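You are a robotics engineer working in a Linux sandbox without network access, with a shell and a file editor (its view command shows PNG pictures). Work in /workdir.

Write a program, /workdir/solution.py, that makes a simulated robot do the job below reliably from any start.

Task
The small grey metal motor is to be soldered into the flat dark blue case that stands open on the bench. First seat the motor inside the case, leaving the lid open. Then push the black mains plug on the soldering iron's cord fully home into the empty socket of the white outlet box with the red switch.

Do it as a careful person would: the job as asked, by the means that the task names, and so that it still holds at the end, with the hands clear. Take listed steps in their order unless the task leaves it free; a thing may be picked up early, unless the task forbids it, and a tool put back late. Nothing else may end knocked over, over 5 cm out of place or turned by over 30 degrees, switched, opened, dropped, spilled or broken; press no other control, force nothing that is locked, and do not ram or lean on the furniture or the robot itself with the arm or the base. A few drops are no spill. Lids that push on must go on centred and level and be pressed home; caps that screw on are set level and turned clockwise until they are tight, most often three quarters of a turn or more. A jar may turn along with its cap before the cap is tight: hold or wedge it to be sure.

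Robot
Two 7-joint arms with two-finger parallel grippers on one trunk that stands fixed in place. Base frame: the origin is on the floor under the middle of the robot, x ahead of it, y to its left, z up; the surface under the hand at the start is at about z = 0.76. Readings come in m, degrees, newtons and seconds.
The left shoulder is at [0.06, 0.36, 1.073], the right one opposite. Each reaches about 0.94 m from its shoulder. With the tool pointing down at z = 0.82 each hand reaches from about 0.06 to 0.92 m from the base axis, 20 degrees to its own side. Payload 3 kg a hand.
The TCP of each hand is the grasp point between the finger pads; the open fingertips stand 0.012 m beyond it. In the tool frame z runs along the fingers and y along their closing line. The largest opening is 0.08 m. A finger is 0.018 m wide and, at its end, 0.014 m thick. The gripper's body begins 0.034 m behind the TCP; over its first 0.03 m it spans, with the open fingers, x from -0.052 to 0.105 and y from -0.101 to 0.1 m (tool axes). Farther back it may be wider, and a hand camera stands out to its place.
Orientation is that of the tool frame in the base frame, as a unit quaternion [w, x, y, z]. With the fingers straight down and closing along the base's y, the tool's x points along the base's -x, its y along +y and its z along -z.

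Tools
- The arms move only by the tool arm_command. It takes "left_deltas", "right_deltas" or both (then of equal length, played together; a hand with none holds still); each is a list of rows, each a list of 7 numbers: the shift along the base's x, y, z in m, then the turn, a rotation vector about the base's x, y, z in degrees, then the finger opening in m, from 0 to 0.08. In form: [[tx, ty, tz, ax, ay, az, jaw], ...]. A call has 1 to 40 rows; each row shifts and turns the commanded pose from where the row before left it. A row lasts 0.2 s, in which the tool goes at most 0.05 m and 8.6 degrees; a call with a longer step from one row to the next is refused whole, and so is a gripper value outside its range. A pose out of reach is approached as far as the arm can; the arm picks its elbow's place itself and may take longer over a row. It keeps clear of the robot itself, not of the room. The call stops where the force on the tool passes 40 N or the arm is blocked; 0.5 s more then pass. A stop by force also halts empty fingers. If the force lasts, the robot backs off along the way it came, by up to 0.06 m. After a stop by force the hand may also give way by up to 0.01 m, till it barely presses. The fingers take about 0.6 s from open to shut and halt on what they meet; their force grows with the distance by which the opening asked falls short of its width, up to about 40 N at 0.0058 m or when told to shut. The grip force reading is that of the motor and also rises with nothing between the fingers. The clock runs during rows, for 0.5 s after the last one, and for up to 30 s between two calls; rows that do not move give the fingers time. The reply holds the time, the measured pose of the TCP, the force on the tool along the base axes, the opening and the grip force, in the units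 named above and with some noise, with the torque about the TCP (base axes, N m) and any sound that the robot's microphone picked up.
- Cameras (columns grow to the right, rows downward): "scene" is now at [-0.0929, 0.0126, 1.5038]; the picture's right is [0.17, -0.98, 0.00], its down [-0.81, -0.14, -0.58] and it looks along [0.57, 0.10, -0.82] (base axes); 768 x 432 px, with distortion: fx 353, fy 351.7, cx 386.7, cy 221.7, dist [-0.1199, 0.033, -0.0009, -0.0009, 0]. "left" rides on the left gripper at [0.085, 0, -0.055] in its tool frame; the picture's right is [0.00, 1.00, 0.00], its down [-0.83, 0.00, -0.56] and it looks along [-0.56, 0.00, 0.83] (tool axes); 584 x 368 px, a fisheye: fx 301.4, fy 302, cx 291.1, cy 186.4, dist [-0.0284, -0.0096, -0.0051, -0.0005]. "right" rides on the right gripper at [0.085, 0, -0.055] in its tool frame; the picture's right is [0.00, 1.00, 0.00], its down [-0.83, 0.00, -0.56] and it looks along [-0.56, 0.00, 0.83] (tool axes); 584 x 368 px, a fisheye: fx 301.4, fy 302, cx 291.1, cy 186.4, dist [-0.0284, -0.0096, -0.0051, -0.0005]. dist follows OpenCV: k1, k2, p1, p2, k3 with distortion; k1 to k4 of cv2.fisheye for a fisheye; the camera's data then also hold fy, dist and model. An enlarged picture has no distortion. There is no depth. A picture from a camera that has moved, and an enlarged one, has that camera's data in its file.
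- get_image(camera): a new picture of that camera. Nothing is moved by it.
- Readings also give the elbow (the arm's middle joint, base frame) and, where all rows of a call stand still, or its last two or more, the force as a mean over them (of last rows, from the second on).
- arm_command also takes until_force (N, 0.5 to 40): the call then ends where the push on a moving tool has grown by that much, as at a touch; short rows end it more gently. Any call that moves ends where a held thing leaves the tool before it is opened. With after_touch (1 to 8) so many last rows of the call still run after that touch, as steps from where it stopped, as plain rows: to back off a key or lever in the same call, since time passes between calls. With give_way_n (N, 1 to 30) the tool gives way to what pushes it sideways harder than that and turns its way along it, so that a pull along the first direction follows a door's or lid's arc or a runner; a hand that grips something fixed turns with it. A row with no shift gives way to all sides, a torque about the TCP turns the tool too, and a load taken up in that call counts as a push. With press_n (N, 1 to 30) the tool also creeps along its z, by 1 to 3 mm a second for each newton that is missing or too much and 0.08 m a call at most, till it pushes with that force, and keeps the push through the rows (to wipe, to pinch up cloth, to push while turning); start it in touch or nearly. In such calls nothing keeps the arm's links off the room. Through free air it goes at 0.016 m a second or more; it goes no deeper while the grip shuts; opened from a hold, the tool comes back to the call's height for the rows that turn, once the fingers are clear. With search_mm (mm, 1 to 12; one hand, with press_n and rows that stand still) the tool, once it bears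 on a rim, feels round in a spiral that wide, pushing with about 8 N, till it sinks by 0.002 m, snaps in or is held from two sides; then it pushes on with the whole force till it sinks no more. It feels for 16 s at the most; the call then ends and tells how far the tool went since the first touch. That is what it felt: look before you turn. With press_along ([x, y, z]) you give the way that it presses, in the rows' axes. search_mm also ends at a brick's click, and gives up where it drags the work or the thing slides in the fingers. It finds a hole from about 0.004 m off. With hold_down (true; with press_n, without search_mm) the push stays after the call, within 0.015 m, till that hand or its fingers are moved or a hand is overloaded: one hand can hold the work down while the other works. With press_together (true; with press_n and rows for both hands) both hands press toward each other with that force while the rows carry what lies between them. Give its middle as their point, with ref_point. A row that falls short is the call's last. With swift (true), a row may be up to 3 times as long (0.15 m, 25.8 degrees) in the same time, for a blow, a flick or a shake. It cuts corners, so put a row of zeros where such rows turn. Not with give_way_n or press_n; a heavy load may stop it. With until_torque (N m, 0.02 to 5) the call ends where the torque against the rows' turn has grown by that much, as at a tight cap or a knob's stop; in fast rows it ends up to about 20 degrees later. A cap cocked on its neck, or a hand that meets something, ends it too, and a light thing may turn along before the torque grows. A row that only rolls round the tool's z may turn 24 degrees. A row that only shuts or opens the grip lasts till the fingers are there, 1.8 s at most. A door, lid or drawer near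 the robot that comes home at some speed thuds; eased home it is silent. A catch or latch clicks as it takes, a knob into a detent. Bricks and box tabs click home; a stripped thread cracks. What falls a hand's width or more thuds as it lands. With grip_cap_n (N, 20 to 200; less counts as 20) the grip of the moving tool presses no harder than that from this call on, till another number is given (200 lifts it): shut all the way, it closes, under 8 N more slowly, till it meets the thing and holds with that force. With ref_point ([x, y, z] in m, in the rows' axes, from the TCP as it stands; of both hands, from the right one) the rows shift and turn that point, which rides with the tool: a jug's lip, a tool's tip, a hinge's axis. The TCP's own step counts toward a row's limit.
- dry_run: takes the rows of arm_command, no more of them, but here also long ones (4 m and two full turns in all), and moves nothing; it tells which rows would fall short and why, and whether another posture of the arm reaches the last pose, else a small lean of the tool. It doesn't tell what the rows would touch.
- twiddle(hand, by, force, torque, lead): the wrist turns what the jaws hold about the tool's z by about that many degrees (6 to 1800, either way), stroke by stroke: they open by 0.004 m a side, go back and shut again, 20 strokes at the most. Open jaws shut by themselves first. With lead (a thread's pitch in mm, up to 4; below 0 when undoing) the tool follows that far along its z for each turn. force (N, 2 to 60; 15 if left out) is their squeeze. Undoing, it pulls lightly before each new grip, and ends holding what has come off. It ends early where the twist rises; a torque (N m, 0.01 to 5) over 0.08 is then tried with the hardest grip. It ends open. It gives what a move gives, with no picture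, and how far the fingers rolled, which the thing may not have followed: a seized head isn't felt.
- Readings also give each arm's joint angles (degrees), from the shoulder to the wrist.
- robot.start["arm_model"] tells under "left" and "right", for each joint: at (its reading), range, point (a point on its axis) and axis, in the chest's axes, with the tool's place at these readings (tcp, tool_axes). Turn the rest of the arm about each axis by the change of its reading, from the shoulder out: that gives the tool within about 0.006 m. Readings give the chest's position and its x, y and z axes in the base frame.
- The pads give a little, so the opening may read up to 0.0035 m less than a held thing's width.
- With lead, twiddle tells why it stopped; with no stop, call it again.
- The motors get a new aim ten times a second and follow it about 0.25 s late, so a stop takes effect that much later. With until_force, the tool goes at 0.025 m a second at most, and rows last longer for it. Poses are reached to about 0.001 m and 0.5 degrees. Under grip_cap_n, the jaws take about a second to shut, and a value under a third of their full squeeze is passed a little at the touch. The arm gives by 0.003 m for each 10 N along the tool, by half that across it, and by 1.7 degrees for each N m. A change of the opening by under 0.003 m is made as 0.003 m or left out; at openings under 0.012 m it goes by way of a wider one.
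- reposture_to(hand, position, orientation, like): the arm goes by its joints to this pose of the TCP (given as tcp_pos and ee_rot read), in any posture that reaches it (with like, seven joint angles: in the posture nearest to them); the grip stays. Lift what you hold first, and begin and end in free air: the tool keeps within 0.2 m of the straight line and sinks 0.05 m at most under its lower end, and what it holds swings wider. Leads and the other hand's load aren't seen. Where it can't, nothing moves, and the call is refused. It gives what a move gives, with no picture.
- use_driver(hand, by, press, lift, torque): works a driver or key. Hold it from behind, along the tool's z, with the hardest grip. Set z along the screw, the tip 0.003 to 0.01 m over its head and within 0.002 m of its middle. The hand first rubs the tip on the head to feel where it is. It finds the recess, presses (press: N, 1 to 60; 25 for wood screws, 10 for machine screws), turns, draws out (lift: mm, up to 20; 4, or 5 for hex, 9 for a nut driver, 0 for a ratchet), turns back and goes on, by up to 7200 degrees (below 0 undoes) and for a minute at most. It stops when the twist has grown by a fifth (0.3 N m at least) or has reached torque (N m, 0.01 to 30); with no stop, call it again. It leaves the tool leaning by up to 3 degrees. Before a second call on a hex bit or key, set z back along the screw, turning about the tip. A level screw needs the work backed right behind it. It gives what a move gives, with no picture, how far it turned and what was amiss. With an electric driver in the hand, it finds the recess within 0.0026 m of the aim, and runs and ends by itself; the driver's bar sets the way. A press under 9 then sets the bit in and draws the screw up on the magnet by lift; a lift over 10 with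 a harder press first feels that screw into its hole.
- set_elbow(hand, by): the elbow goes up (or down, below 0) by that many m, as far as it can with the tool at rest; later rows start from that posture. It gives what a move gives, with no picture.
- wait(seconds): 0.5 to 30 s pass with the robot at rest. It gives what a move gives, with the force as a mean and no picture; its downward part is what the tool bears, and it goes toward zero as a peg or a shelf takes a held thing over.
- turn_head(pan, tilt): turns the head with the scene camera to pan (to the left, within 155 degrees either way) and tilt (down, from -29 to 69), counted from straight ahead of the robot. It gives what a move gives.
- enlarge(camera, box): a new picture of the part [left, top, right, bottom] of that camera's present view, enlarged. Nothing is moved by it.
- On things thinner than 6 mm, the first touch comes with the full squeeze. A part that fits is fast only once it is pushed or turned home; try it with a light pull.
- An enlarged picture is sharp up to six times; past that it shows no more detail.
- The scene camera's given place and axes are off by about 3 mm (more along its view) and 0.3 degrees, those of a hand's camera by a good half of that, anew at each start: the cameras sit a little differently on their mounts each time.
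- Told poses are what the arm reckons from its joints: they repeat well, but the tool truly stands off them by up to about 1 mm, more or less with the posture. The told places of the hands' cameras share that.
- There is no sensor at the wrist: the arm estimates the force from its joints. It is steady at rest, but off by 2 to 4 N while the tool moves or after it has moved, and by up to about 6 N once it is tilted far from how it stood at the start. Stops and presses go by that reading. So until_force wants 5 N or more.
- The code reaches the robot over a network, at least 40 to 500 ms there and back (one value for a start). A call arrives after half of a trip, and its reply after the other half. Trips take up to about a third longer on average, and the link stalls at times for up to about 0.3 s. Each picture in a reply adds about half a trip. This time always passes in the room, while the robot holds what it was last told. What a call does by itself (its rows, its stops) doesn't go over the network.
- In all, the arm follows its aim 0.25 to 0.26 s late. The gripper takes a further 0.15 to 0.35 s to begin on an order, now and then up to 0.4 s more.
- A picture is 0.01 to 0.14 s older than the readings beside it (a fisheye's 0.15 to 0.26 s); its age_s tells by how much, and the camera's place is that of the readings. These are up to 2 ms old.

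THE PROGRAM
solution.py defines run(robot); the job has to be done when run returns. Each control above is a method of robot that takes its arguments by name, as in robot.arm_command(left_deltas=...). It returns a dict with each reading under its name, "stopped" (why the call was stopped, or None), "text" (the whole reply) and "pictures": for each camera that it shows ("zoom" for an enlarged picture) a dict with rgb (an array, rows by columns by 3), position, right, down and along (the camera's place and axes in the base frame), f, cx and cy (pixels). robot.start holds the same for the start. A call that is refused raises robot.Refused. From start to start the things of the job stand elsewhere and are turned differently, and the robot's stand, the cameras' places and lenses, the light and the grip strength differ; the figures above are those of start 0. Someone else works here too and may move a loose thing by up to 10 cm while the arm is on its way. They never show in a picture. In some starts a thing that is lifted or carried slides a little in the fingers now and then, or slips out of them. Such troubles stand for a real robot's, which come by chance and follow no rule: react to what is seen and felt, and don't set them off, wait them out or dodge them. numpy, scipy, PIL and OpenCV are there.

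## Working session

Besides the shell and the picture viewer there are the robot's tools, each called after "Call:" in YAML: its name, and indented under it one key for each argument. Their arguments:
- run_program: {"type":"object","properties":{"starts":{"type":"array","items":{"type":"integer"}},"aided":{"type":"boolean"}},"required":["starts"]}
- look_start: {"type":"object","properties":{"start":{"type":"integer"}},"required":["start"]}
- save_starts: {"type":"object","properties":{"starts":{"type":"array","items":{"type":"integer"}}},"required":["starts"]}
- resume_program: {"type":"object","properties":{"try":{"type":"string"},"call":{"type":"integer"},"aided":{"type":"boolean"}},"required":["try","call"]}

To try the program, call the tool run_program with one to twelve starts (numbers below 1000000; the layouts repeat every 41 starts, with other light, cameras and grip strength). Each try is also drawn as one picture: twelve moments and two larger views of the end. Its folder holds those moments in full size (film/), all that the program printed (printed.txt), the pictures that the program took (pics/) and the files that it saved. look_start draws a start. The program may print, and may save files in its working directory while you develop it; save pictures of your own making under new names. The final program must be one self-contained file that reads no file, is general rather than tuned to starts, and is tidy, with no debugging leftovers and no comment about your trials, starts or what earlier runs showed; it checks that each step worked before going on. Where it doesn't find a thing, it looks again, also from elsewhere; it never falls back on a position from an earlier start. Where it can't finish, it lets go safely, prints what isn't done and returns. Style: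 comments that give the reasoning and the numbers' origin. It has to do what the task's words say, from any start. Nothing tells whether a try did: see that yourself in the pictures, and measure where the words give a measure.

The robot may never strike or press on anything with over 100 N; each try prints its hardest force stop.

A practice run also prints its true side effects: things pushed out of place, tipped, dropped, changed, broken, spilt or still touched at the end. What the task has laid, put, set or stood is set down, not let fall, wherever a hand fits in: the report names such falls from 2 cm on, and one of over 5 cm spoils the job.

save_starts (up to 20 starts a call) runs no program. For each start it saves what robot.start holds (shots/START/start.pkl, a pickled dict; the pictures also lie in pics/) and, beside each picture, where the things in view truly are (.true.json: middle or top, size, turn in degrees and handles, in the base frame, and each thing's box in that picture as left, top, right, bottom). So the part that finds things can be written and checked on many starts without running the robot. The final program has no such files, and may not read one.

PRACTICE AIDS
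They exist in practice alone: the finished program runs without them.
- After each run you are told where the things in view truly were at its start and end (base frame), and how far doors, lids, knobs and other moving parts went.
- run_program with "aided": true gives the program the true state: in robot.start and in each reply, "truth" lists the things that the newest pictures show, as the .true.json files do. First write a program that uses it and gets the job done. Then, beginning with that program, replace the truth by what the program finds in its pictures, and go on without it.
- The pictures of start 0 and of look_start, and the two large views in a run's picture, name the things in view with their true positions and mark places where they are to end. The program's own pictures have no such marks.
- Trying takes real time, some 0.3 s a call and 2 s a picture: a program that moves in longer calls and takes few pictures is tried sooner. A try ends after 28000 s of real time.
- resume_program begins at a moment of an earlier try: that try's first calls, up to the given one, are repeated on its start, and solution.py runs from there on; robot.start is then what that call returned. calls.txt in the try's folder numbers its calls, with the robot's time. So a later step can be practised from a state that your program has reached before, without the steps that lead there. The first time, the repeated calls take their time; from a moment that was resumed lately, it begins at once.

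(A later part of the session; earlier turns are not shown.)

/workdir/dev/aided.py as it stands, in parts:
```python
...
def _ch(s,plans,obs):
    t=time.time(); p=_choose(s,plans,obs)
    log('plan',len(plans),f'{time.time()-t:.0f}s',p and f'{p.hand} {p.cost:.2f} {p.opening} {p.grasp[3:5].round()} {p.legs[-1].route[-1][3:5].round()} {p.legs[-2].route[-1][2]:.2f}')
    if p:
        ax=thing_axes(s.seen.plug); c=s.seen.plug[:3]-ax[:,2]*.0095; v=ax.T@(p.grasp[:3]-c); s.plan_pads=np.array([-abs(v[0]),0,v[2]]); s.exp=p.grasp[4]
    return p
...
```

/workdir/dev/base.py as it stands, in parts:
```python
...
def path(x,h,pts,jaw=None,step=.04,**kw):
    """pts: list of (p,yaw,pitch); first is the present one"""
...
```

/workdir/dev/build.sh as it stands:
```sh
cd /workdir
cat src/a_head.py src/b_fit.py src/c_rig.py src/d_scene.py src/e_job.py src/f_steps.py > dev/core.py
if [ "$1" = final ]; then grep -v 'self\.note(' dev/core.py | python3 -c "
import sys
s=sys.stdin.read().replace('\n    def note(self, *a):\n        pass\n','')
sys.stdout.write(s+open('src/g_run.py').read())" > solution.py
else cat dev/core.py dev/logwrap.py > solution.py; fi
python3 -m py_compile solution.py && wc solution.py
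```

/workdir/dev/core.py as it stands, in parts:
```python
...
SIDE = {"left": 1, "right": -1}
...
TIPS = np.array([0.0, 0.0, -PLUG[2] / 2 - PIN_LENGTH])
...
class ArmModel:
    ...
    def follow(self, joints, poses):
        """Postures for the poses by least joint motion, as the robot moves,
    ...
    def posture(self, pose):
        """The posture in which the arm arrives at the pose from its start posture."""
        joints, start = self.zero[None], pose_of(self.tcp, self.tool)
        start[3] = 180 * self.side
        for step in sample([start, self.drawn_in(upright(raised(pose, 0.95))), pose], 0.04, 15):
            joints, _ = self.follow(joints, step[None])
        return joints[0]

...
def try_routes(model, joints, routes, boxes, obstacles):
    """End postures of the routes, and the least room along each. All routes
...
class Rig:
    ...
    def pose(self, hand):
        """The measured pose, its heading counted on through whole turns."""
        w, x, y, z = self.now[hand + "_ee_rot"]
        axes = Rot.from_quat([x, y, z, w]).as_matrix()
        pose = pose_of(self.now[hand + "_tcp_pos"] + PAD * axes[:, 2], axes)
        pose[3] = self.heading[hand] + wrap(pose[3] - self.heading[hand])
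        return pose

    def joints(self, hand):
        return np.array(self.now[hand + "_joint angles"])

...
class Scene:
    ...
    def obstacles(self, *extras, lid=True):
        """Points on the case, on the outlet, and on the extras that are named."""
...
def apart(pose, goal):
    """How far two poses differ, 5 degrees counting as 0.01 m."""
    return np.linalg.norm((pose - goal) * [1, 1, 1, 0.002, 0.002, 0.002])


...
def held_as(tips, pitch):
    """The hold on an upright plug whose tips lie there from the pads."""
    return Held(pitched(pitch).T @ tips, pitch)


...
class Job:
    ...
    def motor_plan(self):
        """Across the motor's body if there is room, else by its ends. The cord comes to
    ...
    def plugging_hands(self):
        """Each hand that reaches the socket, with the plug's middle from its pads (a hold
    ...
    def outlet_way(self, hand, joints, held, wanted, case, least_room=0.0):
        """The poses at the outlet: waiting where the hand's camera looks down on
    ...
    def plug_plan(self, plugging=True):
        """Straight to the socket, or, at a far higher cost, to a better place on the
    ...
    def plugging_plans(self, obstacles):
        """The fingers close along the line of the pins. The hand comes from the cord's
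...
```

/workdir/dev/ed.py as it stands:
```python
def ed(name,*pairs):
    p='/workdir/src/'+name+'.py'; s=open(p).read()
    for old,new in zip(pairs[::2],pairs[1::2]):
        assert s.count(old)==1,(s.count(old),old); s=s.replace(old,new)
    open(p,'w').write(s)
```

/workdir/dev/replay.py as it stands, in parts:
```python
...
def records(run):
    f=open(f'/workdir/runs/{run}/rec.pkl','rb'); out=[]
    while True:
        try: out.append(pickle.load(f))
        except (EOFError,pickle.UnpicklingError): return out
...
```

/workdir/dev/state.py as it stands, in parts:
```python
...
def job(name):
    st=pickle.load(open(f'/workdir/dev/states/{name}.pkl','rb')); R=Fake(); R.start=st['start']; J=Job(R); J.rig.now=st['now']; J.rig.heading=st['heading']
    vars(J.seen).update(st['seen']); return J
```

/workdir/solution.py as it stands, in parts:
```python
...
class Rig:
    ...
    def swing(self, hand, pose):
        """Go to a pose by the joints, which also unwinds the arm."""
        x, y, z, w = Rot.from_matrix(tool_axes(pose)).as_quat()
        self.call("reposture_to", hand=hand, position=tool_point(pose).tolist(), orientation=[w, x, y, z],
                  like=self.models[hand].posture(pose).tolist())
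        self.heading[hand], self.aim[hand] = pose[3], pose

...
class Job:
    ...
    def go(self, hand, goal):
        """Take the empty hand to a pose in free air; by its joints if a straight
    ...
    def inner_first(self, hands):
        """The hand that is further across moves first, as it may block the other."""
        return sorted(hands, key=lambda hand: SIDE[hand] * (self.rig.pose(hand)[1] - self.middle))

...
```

```bash
cd /workdir && bash dev/build.sh && cat dev/state.py dev/mkstate.py dev/replay.py | head -90; grep -n "" runs/060_start185/calls.txt | sed -n 135,175p | cut -c1-120 | awk '{printf "%s | ", $0} END{print ""}'
```

```text
  1968  12892 106385 solution.py
import sys,pickle,numpy as np
G={}; exec(compile(open('/workdir/dev/core.py').read(),'core','exec'),G); globals().update({k:v for k,v in G.items() if not k.startswith('__')})
class Fake:
    class Refused(Exception): pass
    def dry_run(s,**k): return {'text':''}
def job(name):
    st=pickle.load(open(f'/workdir/dev/states/{name}.pkl','rb')); R=Fake(); R.start=st['start']; J=Job(R); J.rig.now=st['now']; J.rig.heading=st['heading']
    vars(J.seen).update(st['seen']); return J
import sys; sys.path.insert(0,'/workdir/dev')
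from replay import *
run=sys.argv[1]
G,R=load(run,wrap=False,src=f'/workdir/dev/cores/{run[:3]}.py'); globals().update({k:v for k,v in G.items() if not k.startswith('__')})
Job.note=lambda *a:None
class Stop(BaseException): pass
import pickle
def dump(J,tag):
    st=dict(start={k:v for k,v in R.start.items() if k!='pictures'},now={k:v for k,v in J.rig.now.items() if k!='pictures'},heading=dict(J.rig.heading),
      seen={k:getattr(J.seen,k) for k in ('socket','case','plug','motor','cord','clutter')},call=R.i,run=run)
    pickle.dump(st,open(f'/workdir/dev/states/{tag}_{run}.pkl','wb'))
om=Job.motor_plan; first=[1]
def mp(s,*a,**k):
    if first: first.pop(); dump(s,'m')
    return om(s,*a,**k)
Job.motor_plan=mp
def pp(s,*a,**k): dump(s,'p'); raise Stop
Job.plug_plan=pp
J=Job(R)
try: J.work()
except Stop: print(run,'ok',R.i)
except End as e: print(run,e)
# replay.py try [ncalls]: run the current core offline on a recorded try, as long as the calls agree
import sys,os,pickle,numpy as np,cv2
class End(BaseException): pass
def records(run):
    f=open(f'/workdir/runs/{run}/rec.pkl','rb'); out=[]
    while True:
        try: out.append(pickle.load(f))
        except (EOFError,pickle.UnpicklingError): return out
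def unpack(r):
    d=dict(r); d['pictures']={k:{**p,'rgb':cv2.imdecode(p['rgb'],1)} for k,p in r['pictures'].items()}; return d
class Replay:
    class Refused(Exception): pass
    def __init__(s,run,stop=10**9):
        s.R=records(run); s.start=unpack(s.R[0][2]); s.i=0; s.stop=stop
    def __getattr__(s,name):
        def f(**kw):
            s.i+=1
            if s.i>=len(s.R) or s.i>s.stop: raise End('end at %d'%s.i)
            c,k,r=s.R[s.i]
            if c!=name or k.get('camera')!=kw.get('camera'): raise End(f'diverged at {s.i}: {name} vs {c}')
            if isinstance(r,str): raise s.Refused(r)
            return unpack(r)
        return f
def load(run,stop=10**9,wrap=True,src='/workdir/dev/core.py'):
    os.makedirs('/tmp/rp',exist_ok=True); os.chdir('/tmp/rp'); G={}
    exec(compile(open(src).read()+(open('/workdir/dev/logwrap.py').read().replace("open('rec.pkl','wb')","open('/dev/null','wb')") if wrap else ''),'core','exec'),G)
    G['_pack']=lambda r:None
    return G,Replay(run,stop)
if __name__=='__main__':
    G,R=load(sys.argv[1],int(sys.argv[2]) if len(sys.argv)>2 else 10**9)
    try: G['run'](R)
    except End as e: print(e)
135:135 198.8 s arm_command | 136:136 198.9 s get_image | 137:137 199.2 s enlarge | 138:138 199.7 s get_image | 139:139 199.9 s enlarge | 140:140 203.6 s arm_command | 141:141 204.7 s arm_command | 142:142 205.7 s arm_command | 143:143 206.8 s arm_command | 144:144 209.1 s arm_command | 145:145 210.7 s arm_command | 146:146 212.1 s arm_command | 147:147 213.6 s arm_command | 148:148 215.0 s arm_command | 149:149 216.5 s arm_command | 150:150 217.6 s arm_command | 151:151 219.0 s arm_command | 152:152 220.5 s arm_command | 153:153 221.9 s arm_command | 154:154 223.1 s arm_command | 155:155 224.6 s arm_command | 156:156 226.1 s arm_command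 | 157:157 227.5 s arm_command | 158:158 229.0 s arm_command | 159:159 231.4 s arm_command | 160:160 232.5 s arm_command | 161:161 234.6 s arm_command | 162:162 234.8 s dry_run | 163:163 240.0 s arm_command | 164:164 240.2 s dry_run | 165:165 243.6 s arm_command | 166:166 243.8 s get_image | 167:167 244.0 s get_image | 168:168 244.2 s get_image | 169:169 244.5 s enlarge | 170:170 246.7 s enlarge | 171:171 246.9 s enlarge | 172:172 247.2 s enlarge | 173:173 249.0 s enlarge | 174:174 249.2 s enlarge | 175:175 249.5 s enlarge | 
```

View /workdir/runs/060_start132/film.png

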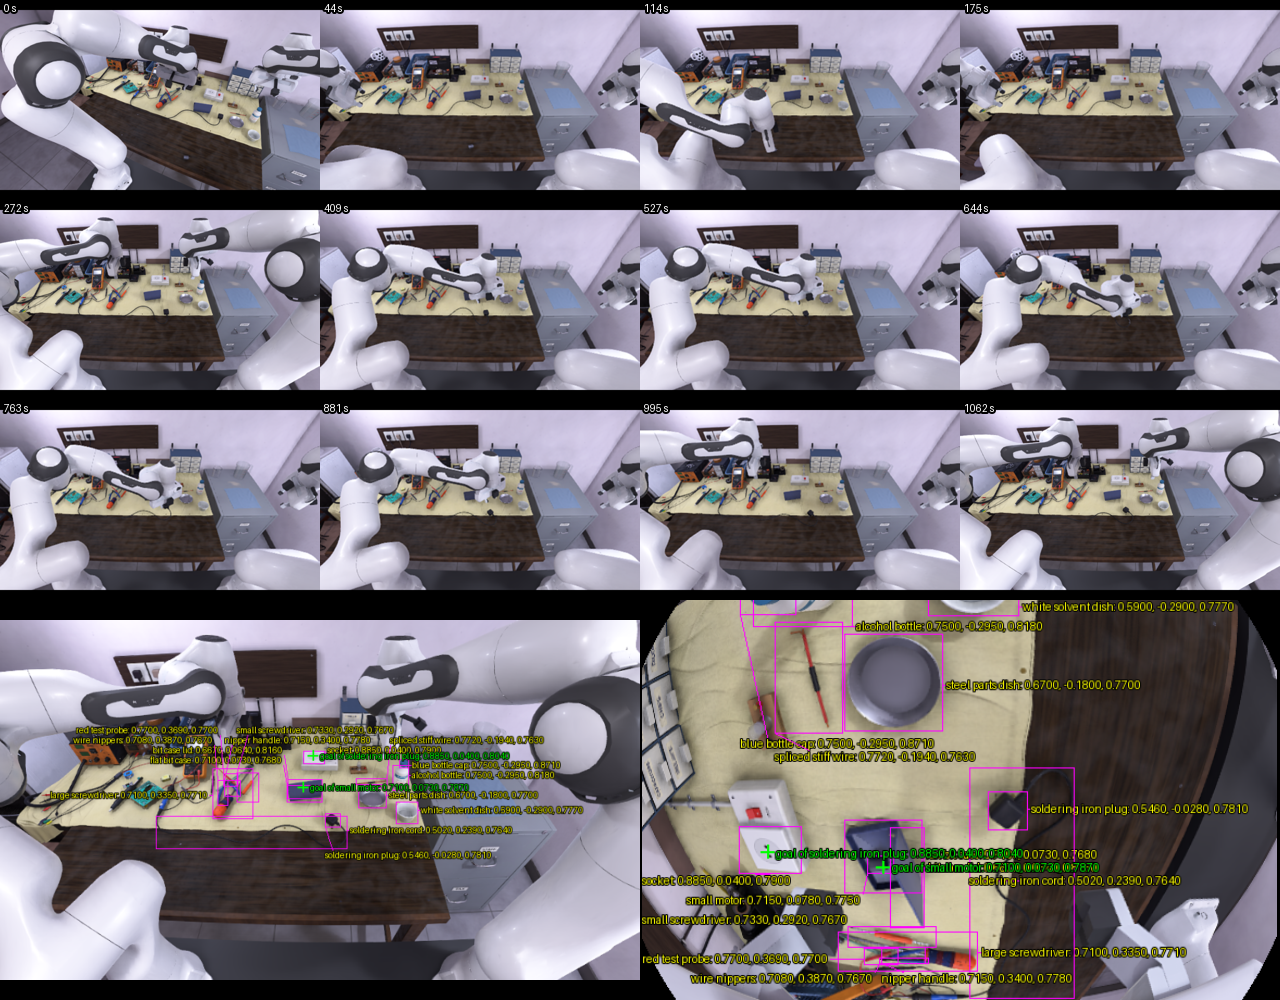

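Call:
run_program:
  starts: [132,185]
  aided: true

```text
start 132: the program ran to its end; ended at 228 s after 148 calls; force stops 0; side effects: none; picture: runs/061_start132/film.png
truly, at the start (base frame, m): small motor middle [0.292, 0.055, 0.77], turned -71.0 degrees; flat bit case middle [0.71, 0.073, 0.768], turned 12.0 degrees; soldering iron plug middle [0.66, -0.068, 0.781], turned -89.0 degrees; socket middle [0.885, 0.04, 0.79], turned -90.0 degrees; blue bottle cap middle [0.75, -0.295, 0.871], turned -90.0 degrees; alcohol bottle middle [0.75, -0.295, 0.818], turned -90.0 degrees; soldering iron cord middle [0.566, 0.253, 0.765]; white solvent dish middle [0.59, -0.29, 0.777], turned -90.0 degrees; steel parts dish middle [0.67, -0.18, 0.77], turned -90.0 degrees; bit case lid middle [0.667, 0.064, 0.816], turned to 95.0 degrees (shut 0.0, open 95.0); spliced stiff wire middle [0.772, -0.194, 0.763], turned -82.0 degrees; large screwdriver middle [0.71, 0.335, 0.771], turned -15.0 degrees; test lamp middle [0.84, -0.145, 0.784], turned -85.0 degrees; nipper handle middle [0.715, 0.34, 0.778], turned to 29.8 degrees (shut 0.0, open 30.0); small screwdriver middle [0.733, 0.292, 0.767], turned -18.0 degrees; wire nippers middle [0.708, 0.387, 0.767], turned 5.0 degrees
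truly, at the end (base frame, m): small motor middle [0.721, 0.076, 0.775], turned 13.0 degrees; flat bit case middle [0.71, 0.073, 0.768], turned 12.0 degrees; soldering iron plug middle [0.885, 0.04, 0.804], turned -90.0 degrees; socket middle [0.885, 0.04, 0.79], turned -90.0 degrees; blue bottle cap middle [0.75, -0.295, 0.871], turned -90.0 degrees; soldering iron cord middle [0.613, 0.278, 0.772]; steel parts dish middle [0.67, -0.18, 0.77], turned -90.0 degrees; large screwdriver middle [0.71, 0.335, 0.771], turned -15.0 degrees; white solvent dish middle [0.59, -0.29, 0.777], turned -90.0 degrees; bit case lid middle [0.667, 0.064, 0.816], turned to 95.0 degrees (shut 0.0, open 95.0); alcohol bottle middle [0.75, -0.295, 0.818], turned -90.0 degrees; nipper handle middle [0.715, 0.34, 0.778], turned to 29.8 degrees (shut 0.0, open 30.0); small screwdriver middle [0.733, 0.292, 0.767], turned -18.0 degrees; spliced stiff wire middle [0.772, -0.194, 0.763], turned -82.0 degrees; wire nippers middle [0.708, 0.387, 0.767], turned 5.0 degrees; red test probe middle [0.77, 0.369, 0.77], turned -137.0 degrees
truly, parts that move: bit case lid turns from 0 (shut) to 95 (open) degrees: 95 at the start, 95 to 95 on the way, 95 at the end; nipper handle turns from 0 (shut) to 30 (open) degrees: 29.8 at the start, 29.8 to 29.8 on the way, 29.8 at the end; bench outlet switch turns from -12 (shut) to 12 (open) degrees: -12 at the start, -12 to -12 on the way, -12 at the end; tweezer leaf turns from 0 (shut) to 3 (open) degrees: 3.2 at the start, 3.2 to 3.2 on the way, 3.2 at the end; stand solder reel turns from -720 (shut) to 720 (open) degrees: 0 at the start, 0 to 0 on the way, 0 at the end; cells drawer slides from 0 (shut) to 105 (open) mm: 0 at the start, 0 to 0 on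 the way, 0 at the end; salvage drawer slides from 0 (shut) to 105 (open) mm: 0 at the start, 0 to 0 on the way, 0 at the end; resistors drawer slides from 0 (shut) to 105 (open) mm: 0 at the start, 0 to 0 on the way, 0 at the end
Setback: the motor isn't where it was
pushed 0.804 True; Done.

start 185: the program ran to its end; ended at 221 s after 158 calls; force stops 0; side effects: none; picture: runs/061_start185/film.png
truly, at the start (base frame, m): small motor middle [0.697, 0.089, 0.771], turned 115.0 degrees; flat bit case middle [0.694, -0.017, 0.768], turned -146.0 degrees; soldering iron plug middle [0.654, 0.091, 0.781], turned -17.0 degrees; socket middle [0.885, 0.04, 0.79], turned -90.0 degrees; blue bottle cap middle [0.75, -0.295, 0.871], turned -90.0 degrees; steel parts dish middle [0.67, -0.18, 0.77], turned -90.0 degrees; white solvent dish middle [0.59, -0.29, 0.777], turned -90.0 degrees; soldering iron cord middle [0.595, 0.283, 0.764]; large screwdriver middle [0.71, 0.335, 0.771], turned -15.0 degrees; bit case lid middle [0.73, 0.008, 0.816], turned to 95.0 degrees (shut 0.0, open 95.0); alcohol bottle middle [0.75, -0.295, 0.818], turned -90.0 degrees; spliced stiff wire middle [0.772, -0.194, 0.763], turned -82.0 degrees; nipper handle middle [0.715, 0.34, 0.778], turned to 29.8 degrees (shut 0.0, open 30.0); wire nippers middle [0.708, 0.387, 0.767], turned 5.0 degrees; small screwdriver middle [0.733, 0.292, 0.767], turned -18.0 degrees; test lamp middle [0.84, -0.145, 0.784], turned -85.0 degrees
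truly, at the end (base frame, m): small motor middle [0.685, -0.025, 0.775], turned -55.0 degrees; flat bit case middle [0.694, -0.017, 0.768], turned -146.0 degrees; soldering iron plug middle [0.885, 0.04, 0.804], turned -90.0 degrees; socket middle [0.885, 0.04, 0.79], turned -90.0 degrees; blue bottle cap middle [0.75, -0.295, 0.871], turned -90.0 degrees; soldering iron cord middle [0.646, 0.283, 0.766]; steel parts dish middle [0.67, -0.18, 0.77], turned -90.0 degrees; large screwdriver middle [0.71, 0.335, 0.771], turned -15.0 degrees; white solvent dish middle [0.59, -0.29, 0.777], turned -90.0 degrees; nipper handle middle [0.715, 0.34, 0.778], turned to 29.8 degrees (shut 0.0, open 30.0); alcohol bottle middle [0.75, -0.295, 0.818], turned -90.0 degrees; small screwdriver middle [0.733, 0.292, 0.767], turned -18.0 degrees; bit case lid middle [0.73, 0.008, 0.816], turned to 95.0 degrees (shut 0.0, open 95.0); spliced stiff wire middle [0.772, -0.194, 0.763], turned -82.0 degrees; wire nippers middle [0.708, 0.387, 0.767], turned 5.0 degrees; red test probe middle [0.77, 0.369, 0.77], turned -137.0 degrees
truly, parts that move: bit case lid turns from 0 (shut) to 95 (open) degrees: 95 at the start, 95 to 95 on the way, 95 at the end; nipper handle turns from 0 (shut) to 30 (open) degrees: 29.8 at the start, 29.8 to 29.8 on the way, 29.8 at the end; tweezer leaf turns from 0 (shut) to 3 (open) degrees: 3.2 at the start, 3.2 to 3.2 on the way, 3.2 at the end; iron temperature wheel turns from -125 (shut) to 125 (open) degrees: 25 at the start, 25 to 25 on the way, 25 at the end; bench outlet switch turns from -12 (shut) to 12 (open) degrees: -12 at the start, -12 to -12 on the way, -12 at the end; stand solder reel turns from -720 (shut) to 720 (open) degrees: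 0 at the start, 0 to 0 on the way, 0 at the end; salvage drawer slides from 0 (shut) to 105 (open) mm: 0 at the start, 0 to 0 on the way, 0 at the end; cells drawer slides from 0 (shut) to 105 (open) mm: 0 at the start, 0 to 0 on the way, 0 at the end
pushed 0.804 True; Done.
```

```bash
cd /workdir && cp dev/final_060.py solution.py && cp dev/core.py dev/cores/061.py && grep -E "^#|^  " runs/061_start132/log.txt | grep -vE "check|best_fit" | cut -c1-170 | tail -32; ls runs/060_start132 runs/060_start132/pics | head -30; awk '{printf "%s:%s:%s ", $1,int($2),substr($4,1,3)} END{print ""}' runs/060_start132/calls.txt | cut -c1-2300
```

```text
# find_socket [0.1, -2.6, 0.0] yaw -0.4 0.3s
# survey missing None socket [-1.7, 1.6, 0.0] yaw -0.2 | M [-0.0, 2.5, -0.1] yaw 0.7 tilt 1/0 | P [-0.4, 1.5, -0.2] yaw 0.2 tilt -1,0/0 | clutter 5046 cord 1899 7.1s
# survey ended 7.4s
# choose left 1.49 0.04 [-70. -10.] [ 13. -10.] aside None 2.1s
# choose left 1.37 0.04 [-71. -10.] [ 13. -10.] aside None 1.5s
# confirm ['left', 'motor'] SETBACK the motor isn't where it was
# seat_motor [] SETBACK the motor isn't where it was
# survey missing None socket [-1.7, 1.6, 0.0] yaw -0.2 | M [0.7, 3.0, -1.2] yaw 0.8 tilt -1/158 | P [-0.4, 1.4, -0.3] yaw 0.1 tilt -2,0/0 | clutter 5120 cord 2054 6.4s
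# survey ended 6.5s
# choose left 1.44 0.04 [ 24. -10.] [ 13. -10.] aside None 1.3s
# choose left 1.33 0.04 [ 23. -10.] [ 13. -10.] aside None 1.2s
# seat_motor ended 5.1s
# survey missing None socket [-1.7, 1.6, 0.0] yaw -0.2 | M [-8.5, 1.3, 0.9] yaw -179.4 tilt -4/172 | P [-0.3, 1.5, -0.1] yaw 0.1 tilt -2,0/0 | clutter 5004 cord 1978 5.4s
# survey ended 5.4s
# choose left 3.66 0.056 [181. -30.] [181. -30.] aside -30 0.5s
# choose left 0.44 0.05 [ 1. 31.] [-0. 31.] aside None 0.7s
# choose left 0.32 0.05 [ 1. 31.] [-0. 31.] aside None 0.6s
# plug_at_hand [1.0, 1.0, -2.4] yaw -0.4 tilt 1,-1/1 match 0.88 seen 0.786 0.6s
# held_plug tips [-10.4, -1.8, 33.6] pitch 32.0 socket [1.2, 0.9, -2.3] yaw -0.2 0.6s
   enter 0.0 0.0062
   push [-3.   2.7  6.7] [0.24 0.08 0.11]
   push [-3.6  3.2  8.1] [0.21 0.17 0.05]
   push [-1.5  2.  11.1] [0.14 0.07 0.08]
   push [-5.3  3.9 16.6] [0.15 0.12 0.11]
   push [-5.1  4.9 22.2] [0.19 0.06 0.09]
   push [-0.6  3.8 20.1] [0.22 0.03 0.01]
   push [ 3.7  4.3 21. ] [-0.31 -0.04  0.04]
   push [-6.8  6.  28.2] [-0.01 -0.14  0.01]
   pushed 1.0
# plug_in ended 6.4s
# survey missing None socket [1.2, 0.9, -2.3] yaw -0.2 | M [-8.7, 1.2, 0.9] yaw -179.5 tilt -4/172 | P [-1.3, 0.5, -1.0] yaw 0.0 tilt 1,0/0 | clutter 5178 cord 2091 5.0s
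# survey ended 5.0s
runs/060_start132:
calls.txt
film
film.png
pics
printed.txt
solution.py

runs/060_start132/pics:
000_left.json
000_left.png
000_right.json
000_right.png
000_scene.json
000_scene.png
007_scene.json
007_scene.png
008_zoom.json
008_zoom.png
014_left.json
014_left.png
015_right.json
015_right.png
016_zoom.json
016_zoom.png
017_zoom.json
017_zoom.png
018_scene.json
018_scene.png
019_zoom.json
1:0:dry 2:4:arm 3:4:dry 4:8:arm 5:9:tur 6:9:get 7:9:enl 8:10:dry 9:13:arm 10:14:dry 11:17:arm 12:18:get 13:18:get 14:18:enl 15:18:enl 16:19:get 17:19:enl 18:25:enl 19:25:enl 20:25:enl 21:30:enl 22:30:enl 23:30:enl 24:32:dry 25:35:arm 26:36:dry 27:39:arm 28:43:dry 29:51:arm 30:51:get 31:51:enl 32:55:dry 33:57:arm 34:58:arm 35:58:get 36:61:arm 37:61:dry 38:68:arm 39:68:dry 40:72:arm 41:72:get 42:72:get 43:72:get 44:73:enl 45:76:enl 46:76:enl 47:76:enl 48:79:enl 49:79:enl 50:79:enl 51:81:enl 52:81:enl 53:81:enl 54:83:dry 55:87:arm 56:87:dry 57:91:arm 58:101:dry 59:102:dry 60:106:arm 61:106:get 62:106:enl 63:114:dry 64:116:dry 65:117:dry 66:118:dry 67:121:dry 68:123:arm 69:124:arm 70:125:get 71:127:arm 72:129:arm 73:131:arm 74:137:arm 75:137:get 76:139:arm 77:139:get 78:142:arm 79:143:arm 80:146:arm 81:146:dry 82:151:arm 83:151:dry 84:155:arm 85:155:get 86:156:get 87:156:get 88:156:enl 89:160:enl 90:160:enl 91:160:enl 92:163:enl 93:163:enl 94:163:enl 95:165:dry 96:169:arm 97:169:dry 98:172:arm 99:175:dry 100:180:arm 101:180:get 102:180:enl 103:183:dry 104:184:arm 105:186:arm 106:186:get 107:188:arm 108:190:arm 109:192:arm 110:196:dry 111:200:arm 112:202:arm 113:203:arm 114:206:arm 115:206:dry 116:211:arm 117:211:dry 118:215:arm 119:215:get 120:215:get 121:215:get 122:216:enl 123:218:enl 124:218:enl 125:219:enl 126:221:enl 127:221:enl 128:221:enl 129:222:dry 130:226:arm 131:226:dry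 132:230:arm 133:233:dry 134:239:arm 135:239:get 136:239:enl 137:242:dry 138:244:arm 139:245:arm 140:245:get 141:248:arm 142:249:arm 143:251:arm 144:253:dry 145:256:arm 146:259:arm 147:260:arm 148:262:arm 149:262:dry 150:267:arm 151:267:dry 152:271:arm 153:271:get 154:271:get 155:271:get 156:272:enl 157:274:enl 158:274:enl 159:274:enl 160:276:enl 161:276:enl 162:277:enl 163:278:dry 164:281:arm 165:282:dry 166:285:arm 167:289:dry 168:294:arm 169:294:get 170:294:enl 171:297:dry 172:299:arm 173:301:arm 174:301:get 175:303:arm 176:305:arm 177:307:arm 178:309:dry 179:312:arm 180:314:arm 181:315:arm 182:318:arm 183:318:dry 184:322:arm 185:322:dry 186:326:arm 187:326:get 188:326:get 189:327:get 190:327:enl 191:330:enl 192:330:enl 193:330:enl 194:332:enl 195:333:enl 196:333:enl 197:334:dry 198:338:arm 199:338:dry 200:342:arm 201:346:dry 202:351:arm 203:351:get 204:351:enl 205:355:dry 206:357:arm 
```

```bash
cd /workdir && timeout 500 python3 dev/mkstate.py 061_start132; ls dev/states | grep '^p_' | tr '\n' ' '
```

```text
Setback: the motor isn't where it was
061_start132 ok 93
p_020_start9.pkl p_022_start25.pkl p_022_start26.pkl p_022_start29.pkl p_024_start27.pkl p_024_start55.pkl p_024_start64.pkl p_024_start65.pkl p_025_start56.pkl p_026_start41.pkl p_026_start42.pkl p_026_start43.pkl p_026_start45.pkl p_026_start46.pkl p_026_start47.pkl p_026_start48.pkl p_027_start51.pkl p_027_start53.pkl p_027_start54.pkl p_027_start57.pkl p_027_start59.pkl p_027_start60.pkl p_028_start21.pkl p_028_start52.pkl p_028_start61.pkl p_028_start63.pkl p_028_start69.pkl p_032_start116.pkl p_032_start17.pkl p_032_start34.pkl p_032_start38.pkl p_032_start75.pkl p_061_start132.pkl 
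```

```bash
cd /workdir && cat > dev/t_132.py <<'E'
import sys; sys.path.insert(0,'/workdir/dev')
from state import *
J=job(sys.argv[1]); s=J.seen
print(s.socket,s.case,s.plug)
for hand,body,least,post in J.plugging_hands():
    print(hand,least,post.round(),[J.outlet_way(hand,post,held_as(body+TIPS,10),least+4,s.case,r) is not None for r in (-.004,0,.002,.004,.008,.012)])
obs=s.obstacles('motor')
plans=sorted(J.plugging_plans(obs),key=lambda p:p.cost); print(len(plans))
for p in plans[:int(sys.argv[2])]:
    j=J.rig.joints(p.hand); rs=[]
    for leg in p.legs:
        j,r=try_routes(J.rig.models[p.hand],j,[leg.route],[leg.boxes],obs); rs.append(round(r[0]*1e3,1))
    print(p.hand,round(p.cost,2),p.grasp[3:5].round(),p.legs[-1].route[-1][4],[float(x) for x in rs],j[0].round())
E
python3 dev/t_132.py p_061_start132 24
```

```text
[ 0.88331178  0.04159376  0.801      -0.21569816] [7.09509548e-01 7.46493489e-02 3.72627496e+02 9.54009326e+01] [ 0.65967682 -0.06624977  0.79042212  1.14870638 -1.64432733  0.28306335]
left 27 [  19.   53.    6.   75.  -30.   30. -135.] [True, True, True, True, True, True]
right 52 [ 36.  59. -13.  70. -67.  17. -87.] [False, False, False, False, False, False]
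24
left 0.39 [ 1. 31.] 31.0 [-1000.0, -1000.0, -1000.0, -1000.0] [ 161.  -96.  -95.   68. -120.   61. -123.]
left 0.41 [ 1. 29.] 29.0 [-1000.0, -1000.0, -1000.0, -1000.0] [ 161.  -96.  -95.   68. -118.   62. -124.]
left 0.45 [ 1. 37.] 37.0 [-1000.0, -1000.0, -1000.0, -1000.0] [ 161.  -96.  -97.   69. -126.   58. -119.]
left 0.5 [ 1. 31.] 31.0 [-1000.0, -1000.0, -1000.0, -1000.0] [ 161.  -96.  -95.   68. -120.   61. -123.]
left 0.52 [ 1. 29.] 29.0 [-1000.0, -1000.0, -1000.0, -1000.0] [ 161.  -96.  -95.   68. -118.   62. -124.]
left 0.56 [ 1. 37.] 37.0 [-1000.0, -1000.0, -1000.0, -1000.0] [ 161.  -96.  -97.   69. -126.   58. -119.]
left 0.57 [ 1. 31.] 31.0 [-1000.0, -1000.0, -1000.0, -1000.0] [ 161.  -96.  -95.   68. -120.   61. -123.]
left 0.59 [ 1. 29.] 29.0 [-1000.0, -1000.0, -1000.0, -1000.0] [ 161.  -96.  -95.   68. -118.   62. -124.]
left 0.63 [ 1. 37.] 37.0 [-1000.0, -1000.0, -1000.0, -1000.0] [ 161.  -96.  -97.   69. -126.   58. -119.]
left 0.68 [ 1. 31.] 31.0 [-1000.0, -1000.0, -1000.0, -1000.0] [ 161.  -96.  -95.   68. -120.   61. -123.]
left 0.7 [ 1. 29.] 29.0 [-1000.0, -1000.0, -1000.0, -1000.0] [ 161.  -96.  -95.   68. -118.   62. -124.]
left 0.74 [ 1. 37.] 37.0 [-1000.0, -1000.0, -1000.0, -1000.0] [ 161.  -96.  -97.   69. -126.   58. -119.]
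left 0.75 [ 1. 20.] 31.0 [-1000.0, -1000.0, -1000.0, -1000.0] [ 161.  -96.  -95.   68. -120.   61. -123.]
left 0.86 [ 1. 20.] 31.0 [-1000.0, -1000.0, -1000.0, -1000.0] [ 161.  -96.  -95.   68. -120.   61. -123.]
left 0.93 [ 1. 20.] 31.0 [-1000.0, -1000.0, -1000.0, -1000.0] [ 161.  -96.  -95.   68. -120.   61. -123.]
left 1.04 [ 1. 20.] 31.0 [-1000.0, -1000.0, -1000.0, -1000.0] [ 161.  -96.  -95.   68. -120.   61. -123.]
left 1.1 [ 1. 15.] 31.0 [-1000.0, -1000.0, -1000.0, -1000.0] [ 161.  -96.  -95.   68. -120.   61. -123.]
left 1.2 [ 1. 15.] 31.0 [-1000.0, -1000.0, -1000.0, -1000.0] [ 161.  -96.  -95.   68. -120.   61. -123.]
left 1.28 [ 1. 15.] 31.0 [-1000.0, -1000.0, -1000.0, -1000.0] [ 161.  -96.  -95.   68. -120.   61. -123.]
left 1.38 [ 1. 15.] 31.0 [-1000.0, -1000.0, -1000.0, -1000.0] [ 161.  -96.  -95.   68. -120.   61. -123.]
left 1.45 [ 1. 10.] 31.0 [-1000.0, -1000.0, -1000.0, -1000.0] [ 161.  -96.  -95.   68. -120.   61. -123.]
left 1.56 [ 1. 10.] 31.0 [-1000.0, -1000.0, -1000.0, -1000.0] [ 161.  -96.  -95.   68. -120.   61. -123.]
left 1.63 [ 1. 10.] 31.0 [-1000.0, -1000.0, -1000.0, -1000.0] [ 161.  -96.  -95.   68. -120.   61. -123.]
left 1.74 [ 1. 10.] 31.0 [-1000.0, -1000.0, -1000.0, -1000.0] [ 161.  -96.  -95.   68. -120.   61. -123.]
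```

```bash
cd /workdir && cat > dev/t_post.py <<'E'
import sys,os; sys.path.insert(0,'/workdir/dev')
from state import *
np.set_printoptions(linewidth=200,suppress=True)
for f in sorted(os.listdir('dev/states')):
    if f[0]!='p': continue
    J=job(f[:-4]); o=[]
    for h in SIDE:
        p=np.array([0.36, 0.56 * SIDE[h], 1.08, 115 * SIDE[h], -20, 0])
        o+=[round(float(apart(J.rig.pose(h),p)),2),J.rig.joints(h).round().astype(int)]+([J.rig.models[h].posture(p).round().astype(int)] if h=='left' else [])
    print(f[2:-4].replace('start',''),*o)
E
python3 dev/t_post.py; python3 - <<'E'
import sys; sys.path.insert(0,'/workdir/dev')
from replay import *
R=records('061_start132')
for i,(c,k,r) in enumerate(R):
    if i==0 or (c in('arm_command','reposture_to') and 'right_deltas' not in k and i<112): print(i,c[:3],np.round(r['left_tcp_pos'],2),np.round(r['left_joint angles']).astype(int))
print(R[0][2]['arm_model']['left']['range'])
E
grep -l reposture runs/*/calls.txt | tr '\n' ' '
```

```text
020_9 0.0 [  4 -42 -42 147  -7  68 -91] [  0 -40 -38 147  -4  68 -94] 0.0 [  1 -40 -39 147  -4  68 -94]
022_25 0.0 [ -72  -34   26  146   32   78 -127] [ -2 -39 -37 148  -3  68 -95] 0.0 [  0 -40 -38 148  -3  68 -95]
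022_26 0.0 [ -8 -36 -32 148   2  68 -99] [ -1 -39 -37 148  -3  68 -95] 0.0 [  3 -41 -41 147  -6  68 -93]
022_29 0.0 [  97   37 -146  145   37   82 -132] [  3 -41 -41 147  -6  68 -92] 0.0 [  3 -41 -41 147  -6  68 -93]
024_27 0.0 [  8 -44 -45 147 -10  69 -89] [  7 -44 -44 147  -9  68 -90] 0.0 [ -2 -39 -37 147  -2  68 -96]
024_55 0.0 [  6 -44 -44 148  -9  68 -90] [  7 -44 -44 147  -9  68 -90] 0.0 [ -83  -37   34  145   37   82 -132]
024_64 0.0 [ -65  -32   19  146   29   76 -124] [  5 -42 -42 147  -8  68 -91] 0.0 [ -2 -38 -36 147  -2  68 -96]
024_65 0.0 [ 23 -58 -56 146 -26  74 -74] [ -1 -39 -37 148  -3  68 -95] 0.0 [ 11 -47 -48 147 -14  69 -86]
025_56 0.0 [-148   71  120  145  -37   81  -64] [ -3 -38 -36 148  -2  68 -96] 0.0 [  1 -40 -39 148  -5  68 -94]
026_41 0.0 [  4 -42 -42 147  -7  68 -92] [  4 -42 -42 147  -7  68 -92] 0.0 [ 37 -80 -61 144 -43  87 -58]
026_42 0.0 [-146   74  119  144  -40   84  -62] [  0 -40 -39 147  -4  68 -94] 0.0 [ -43  -30    0  147   20   71 -116]
026_43 0.0 [ 10 -46 -47 147 -12  69 -87] [  2 -41 -40 147  -5  68 -93] 0.0 [ 11 -47 -48 147 -14  69 -86]
026_45 0.0 [ -3 -38 -36 148  -2  68 -96] [  1 -40 -40 147  -5  68 -93] 0.0 [ 12 -48 -48 147 -15  69 -85]
026_46 0.0 [ 34 -74 -60 144 -39  83 -62] [  5 -43 -43 147  -8  68 -90] 0.0 [  4 -42 -42 147  -7  68 -92]
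026_47 0.0 [  2 -41 -40 147  -5  68 -93] [  4 -42 -41 147  -7  68 -92] 0.0 [  5 -42 -42 147  -8  68 -91]
026_48 0.0 [ -19  -33  -22  147    9   68 -106] [ -1 -39 -37 147  -3  68 -95] 0.0 [  6 -43 -44 147  -9  68 -90]
027_51 0.0 [ 28 -64 -59 145 -32  78 -69] [  5 -42 -42 147  -8  68 -91] 0.0 [ -38  -31   -4  147   18   70 -114]
027_53 0.0 [ 17 -52 -52 147 -19  71 -81] [ -2 -39 -37 148  -2  68 -96] 0.0 [  6 -43 -43 148  -9  68 -90]
027_54 0.0 [ -15  -34  -25  147    7   68 -104] [  0 -40 -38 148  -4  68 -95] 0.0 [ -1 -39 -38 148  -3  68 -96]
027_57 0.0 [  1 -40 -39 147  -4  68 -94] [  1 -40 -39 148  -4  68 -94] 0.0 [ 13 -48 -49 147 -15  70 -84]
027_59 0.0 [  3 -41 -40 147  -6  68 -92] [  2 -41 -40 147  -6  68 -93] 0.0 [ 26 -62 -57 146 -30  76 -71]
027_60 0.0 [  0 -40 -39 148  -4  68 -94] [  0 -40 -38 148  -4  68 -94] 0.0 [ -52  -31    8  146   23   73 -119]
028_21 0.0 [ -14  -34  -26  147    6   68 -103] [  4 -42 -41 147  -7  68 -92] 0.0 [  3 -41 -41 147  -6  68 -93]
028_52 0.0 [ 26 -63 -58 146 -30  76 -71] [  0 -40 -39 147  -4  68 -94] 0.0 [ -37  -31   -5  147   17   70 -114]
028_61 0.0 [ -65  -32   19  146   29   76 -124] [ -1 -39 -37 148  -3  68 -95] 0.0 [  2 -41 -40 148  -6  68 -93]
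028_63 0.0 [-147   71  120  145  -37   82  -63] [  7 -44 -45 147 -10  69 -89] 0.0 [  7 -44 -44 147 -10  68 -89]
028_69 0.0 [ -71  -33   24  145   32   78 -127] [  7 -44 -44 147  -9  68 -89] 0.0 [  4 -42 -42 147  -7  68 -91]
032_116 0.0 [ -13  -35  -27  148    5   68 -103] [ -3 -38 -36 148  -2  68 -96] 0.0 [ 10 -46 -46 147 -12  69 -88]
032_17 0.0 [ -4 -38 -35 147  -1  68 -97] [ -3 -38 -36 148  -1  68 -97] 0.0 [-148   70  120  145  -36   81  -65]
032_34 0.0 [ -11  -36  -29  148    4   68 -101] [ -1 -39 -38 148  -3  68 -95] 0.0 [  6 -43 -43 147  -8  68 -91]
032_38 0.0 [ 10 -46 -47 147 -13  69 -87] [  1 -40 -39 147  -5  68 -94] 0.0 [ -1 -39 -37 147  -3  68 -95]
032_75 0.0 [ -18  -34  -22  148    8   68 -105] [ -6 -37 -34 148   0  68 -98] 0.0 [  8 -45 -45 148 -11  68 -88]
061_132 0.0 [ 29 -66 -59 145 -33  78 -68] [  7 -44 -44 147  -9  68 -89] 0.0 [  0 -40 -39 147  -4  68 -94]
0 sta [0.48 0.22 1.08] [ 10 -18   8 137   3  61  16]
2 arm [0.36 0.56 1.08] [  7 -44 -44 147  -9  68 -89]
9 arm [0.6  0.25 1.05] [ 28   2 -17 118   1  60 -79]
25 arm [0.36 0.56 1.08] [  7 -44 -44 147 -10  68 -90]
29 arm [0.29 0.06 0.91] [  89   -9  -36  152  -12   46 -187]
33 arm [0.29 0.06 0.87] [  90    0  -37  153   -5   37 -193]
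34 arm [0.29 0.06 0.81] [  90   13  -34  152   10   27 -204]
36 arm [0.29 0.06 0.91] [  90  -10  -37  152  -12   46 -188]
38 arm [0.6  0.25 1.05] [ 52   3 -42 118   3  60 -81]
57 arm [0.36 0.56 1.08] [ 21 -57 -55 147 -24  73 -76]
59 arm [0.35 0.04 0.91] [  85   -3  -39  147   12   39 -120]
63 arm [0.35 0.04 0.87] [  85    6  -37  147   25   34 -130]
64 arm [0.35 0.04 0.81] [  83   18  -32  144   42   29 -144]
66 arm [0.35 0.04 0.78] [  79   24  -27  142   49   27 -149]
67 arm [0.35 0.04 0.78] [  79   24  -27  142   49   27 -149]
68 arm [0.35 0.04 0.87] [  88    6  -40  147   25   34 -130]
69 arm [0.76 0.08 0.89] [  36   59  -30   57   31   79 -158]
71 arm [0.73 0.08 0.81] [  40   62  -29   66   34   70 -160]
73 arm [0.72 0.08 0.78] [  40   62  -28   70   34   65 -161]
74 arm [0.72 0.08 0.78] [  40   62  -28   70   34   65 -161]
75 arm [0.76 0.09 0.91] [  36   58  -30   56   30   81 -158]
77 arm [0.6  0.25 1.05] [ 85   7 -76 119   8  59 -85]
91 arm [0.36 0.56 1.08] [ 29 -66 -59 145 -33  78 -68]
95 arm [ 0.65 -0.09  0.91] [ 76  45 -42 100  14  23  38]
99 arm [ 0.65 -0.07  0.91] [  53   35  -19  103  -27   21 -116]
103 arm [ 0.65 -0.07  0.89] [  53   38  -19  102  -27   19 -114]
104 arm [ 0.65 -0.07  0.83] [  54   46  -20  100  -29   15 -109]
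106 arm [ 0.65 -0.07  0.8 ] [  54   50  -21   98  -27   12 -109]
107 arm [ 0.65 -0.07  0.8 ] [  54   49  -20   98  -27   12 -110]
108 arm [ 0.65 -0.07  0.89] [  53   38  -19  102  -28   19 -113]
109 arm [0.81 0.04 0.89] [  35   51  -15   80   -6   23 -147]
[[-164.0, 164.0], [-99.0, 99.0], [-164.0, 164.0], [6.0, 174.0], [-164.0, 164.0], [-33.0, 179.0], [-209.0, 119.0]]
runs/020_start14/calls.txt runs/031_start34/calls.txt 
```

```bash
cd /workdir && cat > dev/t_post2.py <<'E'
import sys,os,time; sys.path.insert(0,'/workdir/dev')
from state import *
from multiprocessing import Pool
P=[(97,37,-146,145,37,82,-132),(-72,-34,26,146,32,78,-127),(-38,-31,-4,147,18,70,-114),(2,-41,-40,147,-5,68,-93),(17,-52,-52,147,-19,71,-81),(29,-66,-59,145,-33,78,-68),(-147,71,120,145,-37,82,-63)]
def one(n):
    J=job(n); o=[]; t=time.time()
    for q in P:
        for h in SIDE:
            p=np.array([0.36, 0.56 * SIDE[h], 1.08, 115 * SIDE[h], -20, 0])
            J.rig.now[h+'_joint angles']=J.rig.models[h].follow(np.array([q],float),p[None])[0][0]
        pl=J.plug_plan() if n[0]=='p' else J.motor_plan()
        o.append('  -  ' if pl is None else '  A  ' if pl.aside is not None else f'{pl.hand[0]}{pl.cost:4.2f}')
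    return f"{n.replace('start',''):10}"+' '.join(o)+f' {time.time()-t:.0f}s'
if __name__=='__main__':
    for l in Pool(2).imap(one,sorted(f[:-4] for f in os.listdir('dev/states') if f[0]==sys.argv[1])): print(l,flush=True)
E
timeout 570 python3 dev/t_post2.py p
```

```text
p_020_9   l0.41 l0.41 l0.41 l0.41 l0.41   A   l0.41 13s
p_022_25  l0.90 l0.90 l0.90 l0.90 l0.90 l0.90 l0.90 11s
p_022_26  l0.43 l0.43 l0.43 l0.43 l0.43   A   l0.43 15s
p_022_29  l1.11 l1.11 l1.11 l1.11 l1.11 l1.11 l1.11 8s
p_024_27  l0.87 l0.87 l0.87 l0.87 l0.87 l0.87 l0.87 13s
p_024_55  r0.40 r0.40 r0.40 r0.40 r0.40 r0.40 r0.40 6s
p_024_64    A   l0.93 l0.93 l0.93   A     A   l0.93 15s
p_024_65  l0.93 l0.93 l0.93 l0.93 l0.93 l0.93 l0.93 10s
p_025_56    A     A     A     A     A     A     A   2s
p_026_41  l2.91 l2.91 l2.91 l2.91 l2.91 l2.91 l2.91 4s
p_026_42  l1.56 l1.56 l1.56 l1.56 l1.56   A   l1.56 6s
p_026_43  l0.50 l0.50 l0.50 l0.50 l0.50   A   l0.50 9s
p_026_45  l2.10 l2.10 l2.10 l2.10 l2.10   A   l2.10 4s
p_026_46  l0.67 l0.67 l0.67 l0.67 l0.67 l0.67 l0.67 14s
p_026_47  r1.66 r1.82 r1.81 r1.66 r1.66   A   r1.82 6s
p_026_48  l1.85 l1.85 l1.85 l1.85 l1.85 l2.01 l1.85 9s
p_027_51  l0.89 l0.89 l0.89 l0.89 l0.89 l0.89 l0.89 10s
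p_027_53  l0.43 l0.48 l0.41 l0.41 l0.52   A   l0.41 12s
p_027_54  l0.74 l0.74 l0.74 l0.74 l0.74 l0.74 l0.74 11s
p_027_57  l0.42 l0.42 l0.42 l0.42 l0.42 l0.42 l0.42 10s
p_027_59  l0.73 l0.73 l0.73 l0.73 l0.73 l0.73 l0.73 11s
p_027_60  r0.74 r0.74 r0.74 r0.74 r0.74 r0.74 r0.74 12s
p_028_21  l2.92 l2.92 l2.92 l2.92 l2.92   A   l2.92 4s
p_028_52  l0.65 l0.65 l0.65 l0.65 l0.65 l0.65 l0.65 12s
p_028_61  l0.80 l0.80 l0.80 l0.80 l0.80 l0.80 l0.80 9s
p_028_63  r1.06 r1.06 r1.06 r1.06 r1.06 r1.06 r1.06 8s
p_028_69  r0.43 r0.43 r0.43 r0.43 r0.43 r0.43 r0.43 9s
p_032_116 l1.17 l1.17   A   l1.17 l1.17 l1.17   A   8s
p_032_17  r0.65 r0.65 r0.65 r0.65 r0.65 r0.65 r0.65 9s
p_032_34    A     A     A     A     A     A     A   4s
p_032_38  l2.09 l2.13 l1.56 l1.56 l1.56 l2.01   A   4s
p_032_75    A     A     A     A     A     A     A   4s
p_061_132 l0.45 l0.45 l0.45 l0.45 l0.45   A   l0.45 13s
```

```bash
cd /workdir && python3 - <<'E'
import sys; sys.path.insert(0,'/workdir/dev')
from ed import ed
ed('f_steps','''        """Beside the shoulders: out of the other arm's way and of the head's view."""
        for hand in self.inner_first(hands):
            self.go(hand, np.array([0.36, 0.56 * SIDE[hand], 1.08, 115 * SIDE[hand], -20, 0]))
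''','''        """Beside the shoulders: out of the other arm's way and of the head's view. The elbow
        drifts from move to move, till routes end at the joints' stops, so here it is put back."""
        for hand in self.inner_first(hands):
            pose = np.array([0.36, 0.56 * SIDE[hand], 1.08, 115 * SIDE[hand], -20, 0])
            self.go(hand, pose)
            if np.abs(self.rig.joints(hand) - self.rig.models[hand].posture(pose)).max() > 12:
                with contextlib.suppress(Setback):      # if refused, the next plan starts from here
                    self.rig.swing(hand, pose)
''')
E
bash dev/build.sh; sed -i 's/^def one(n):/if sys.argv[1]=="m": P=[P[1],P[3],P[5]]\ndef one(n):/' dev/t_post2.py; cp dev/final_060.py solution.py; timeout 570 python3 dev/t_post2.py m | paste - - 
```

```text
  1973  12934 106758 solution.py
m_020_9   l1.61 l1.61 l1.61 8s	m_022_25  l0.92 r0.99 r0.99 9s
m_022_26  l2.32 l2.32 l2.32 12s	m_022_29  l1.50 l1.46 l1.46 11s
m_024_27  l2.50 l2.50 l2.50 20s	m_024_55  r1.78 r1.78 r1.78 8s
m_024_64  l3.04 l3.04 l3.04 5s	m_024_65  l1.33 l1.33 l1.33 6s
m_025_56  l0.72 l0.72 l0.72 7s	m_026_41  r0.69 r0.69 r0.69 8s
m_026_42  l0.65 l0.65 r0.72 8s	m_026_43  l1.11 l1.11 l1.11 14s
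m_026_45  l1.98 l1.96 l2.83 12s	m_026_46  l2.65 l2.65 l2.65 19s
m_026_47  l1.00 l1.00 l1.00 10s	m_026_48  l2.71 l2.71 l2.71 5s
m_027_51  l2.35 l2.35 l2.35 10s	m_027_53  l1.02 l1.02 l1.02 7s
m_027_54  l0.81 l0.81 l0.81 9s	m_027_57  r2.31 r2.31 r2.31 17s
m_027_59  r0.75 r0.75 r0.75 8s	m_027_60  r0.74 r0.74 r0.74 8s
m_028_21  l4.01 l4.01 l4.01 5s	m_028_52  r1.21 r1.21 r1.21 10s
m_028_61  l0.81 l0.81 l0.81 10s	m_028_63  l1.42 l1.42 l1.42 5s
m_028_69  l0.65 l0.65 l0.65 7s	m_032_116 l1.60 l1.60 l1.73 30s
m_032_17  r1.38 r1.38 r1.38 8s	m_032_34  l1.66 l1.66 l1.72 37s
m_032_38  l1.46 l1.46 r1.47 16s	m_032_75  l1.64 l1.64 l1.72 36s
m_061_132 l1.49 l1.49 l1.50 9s	
```

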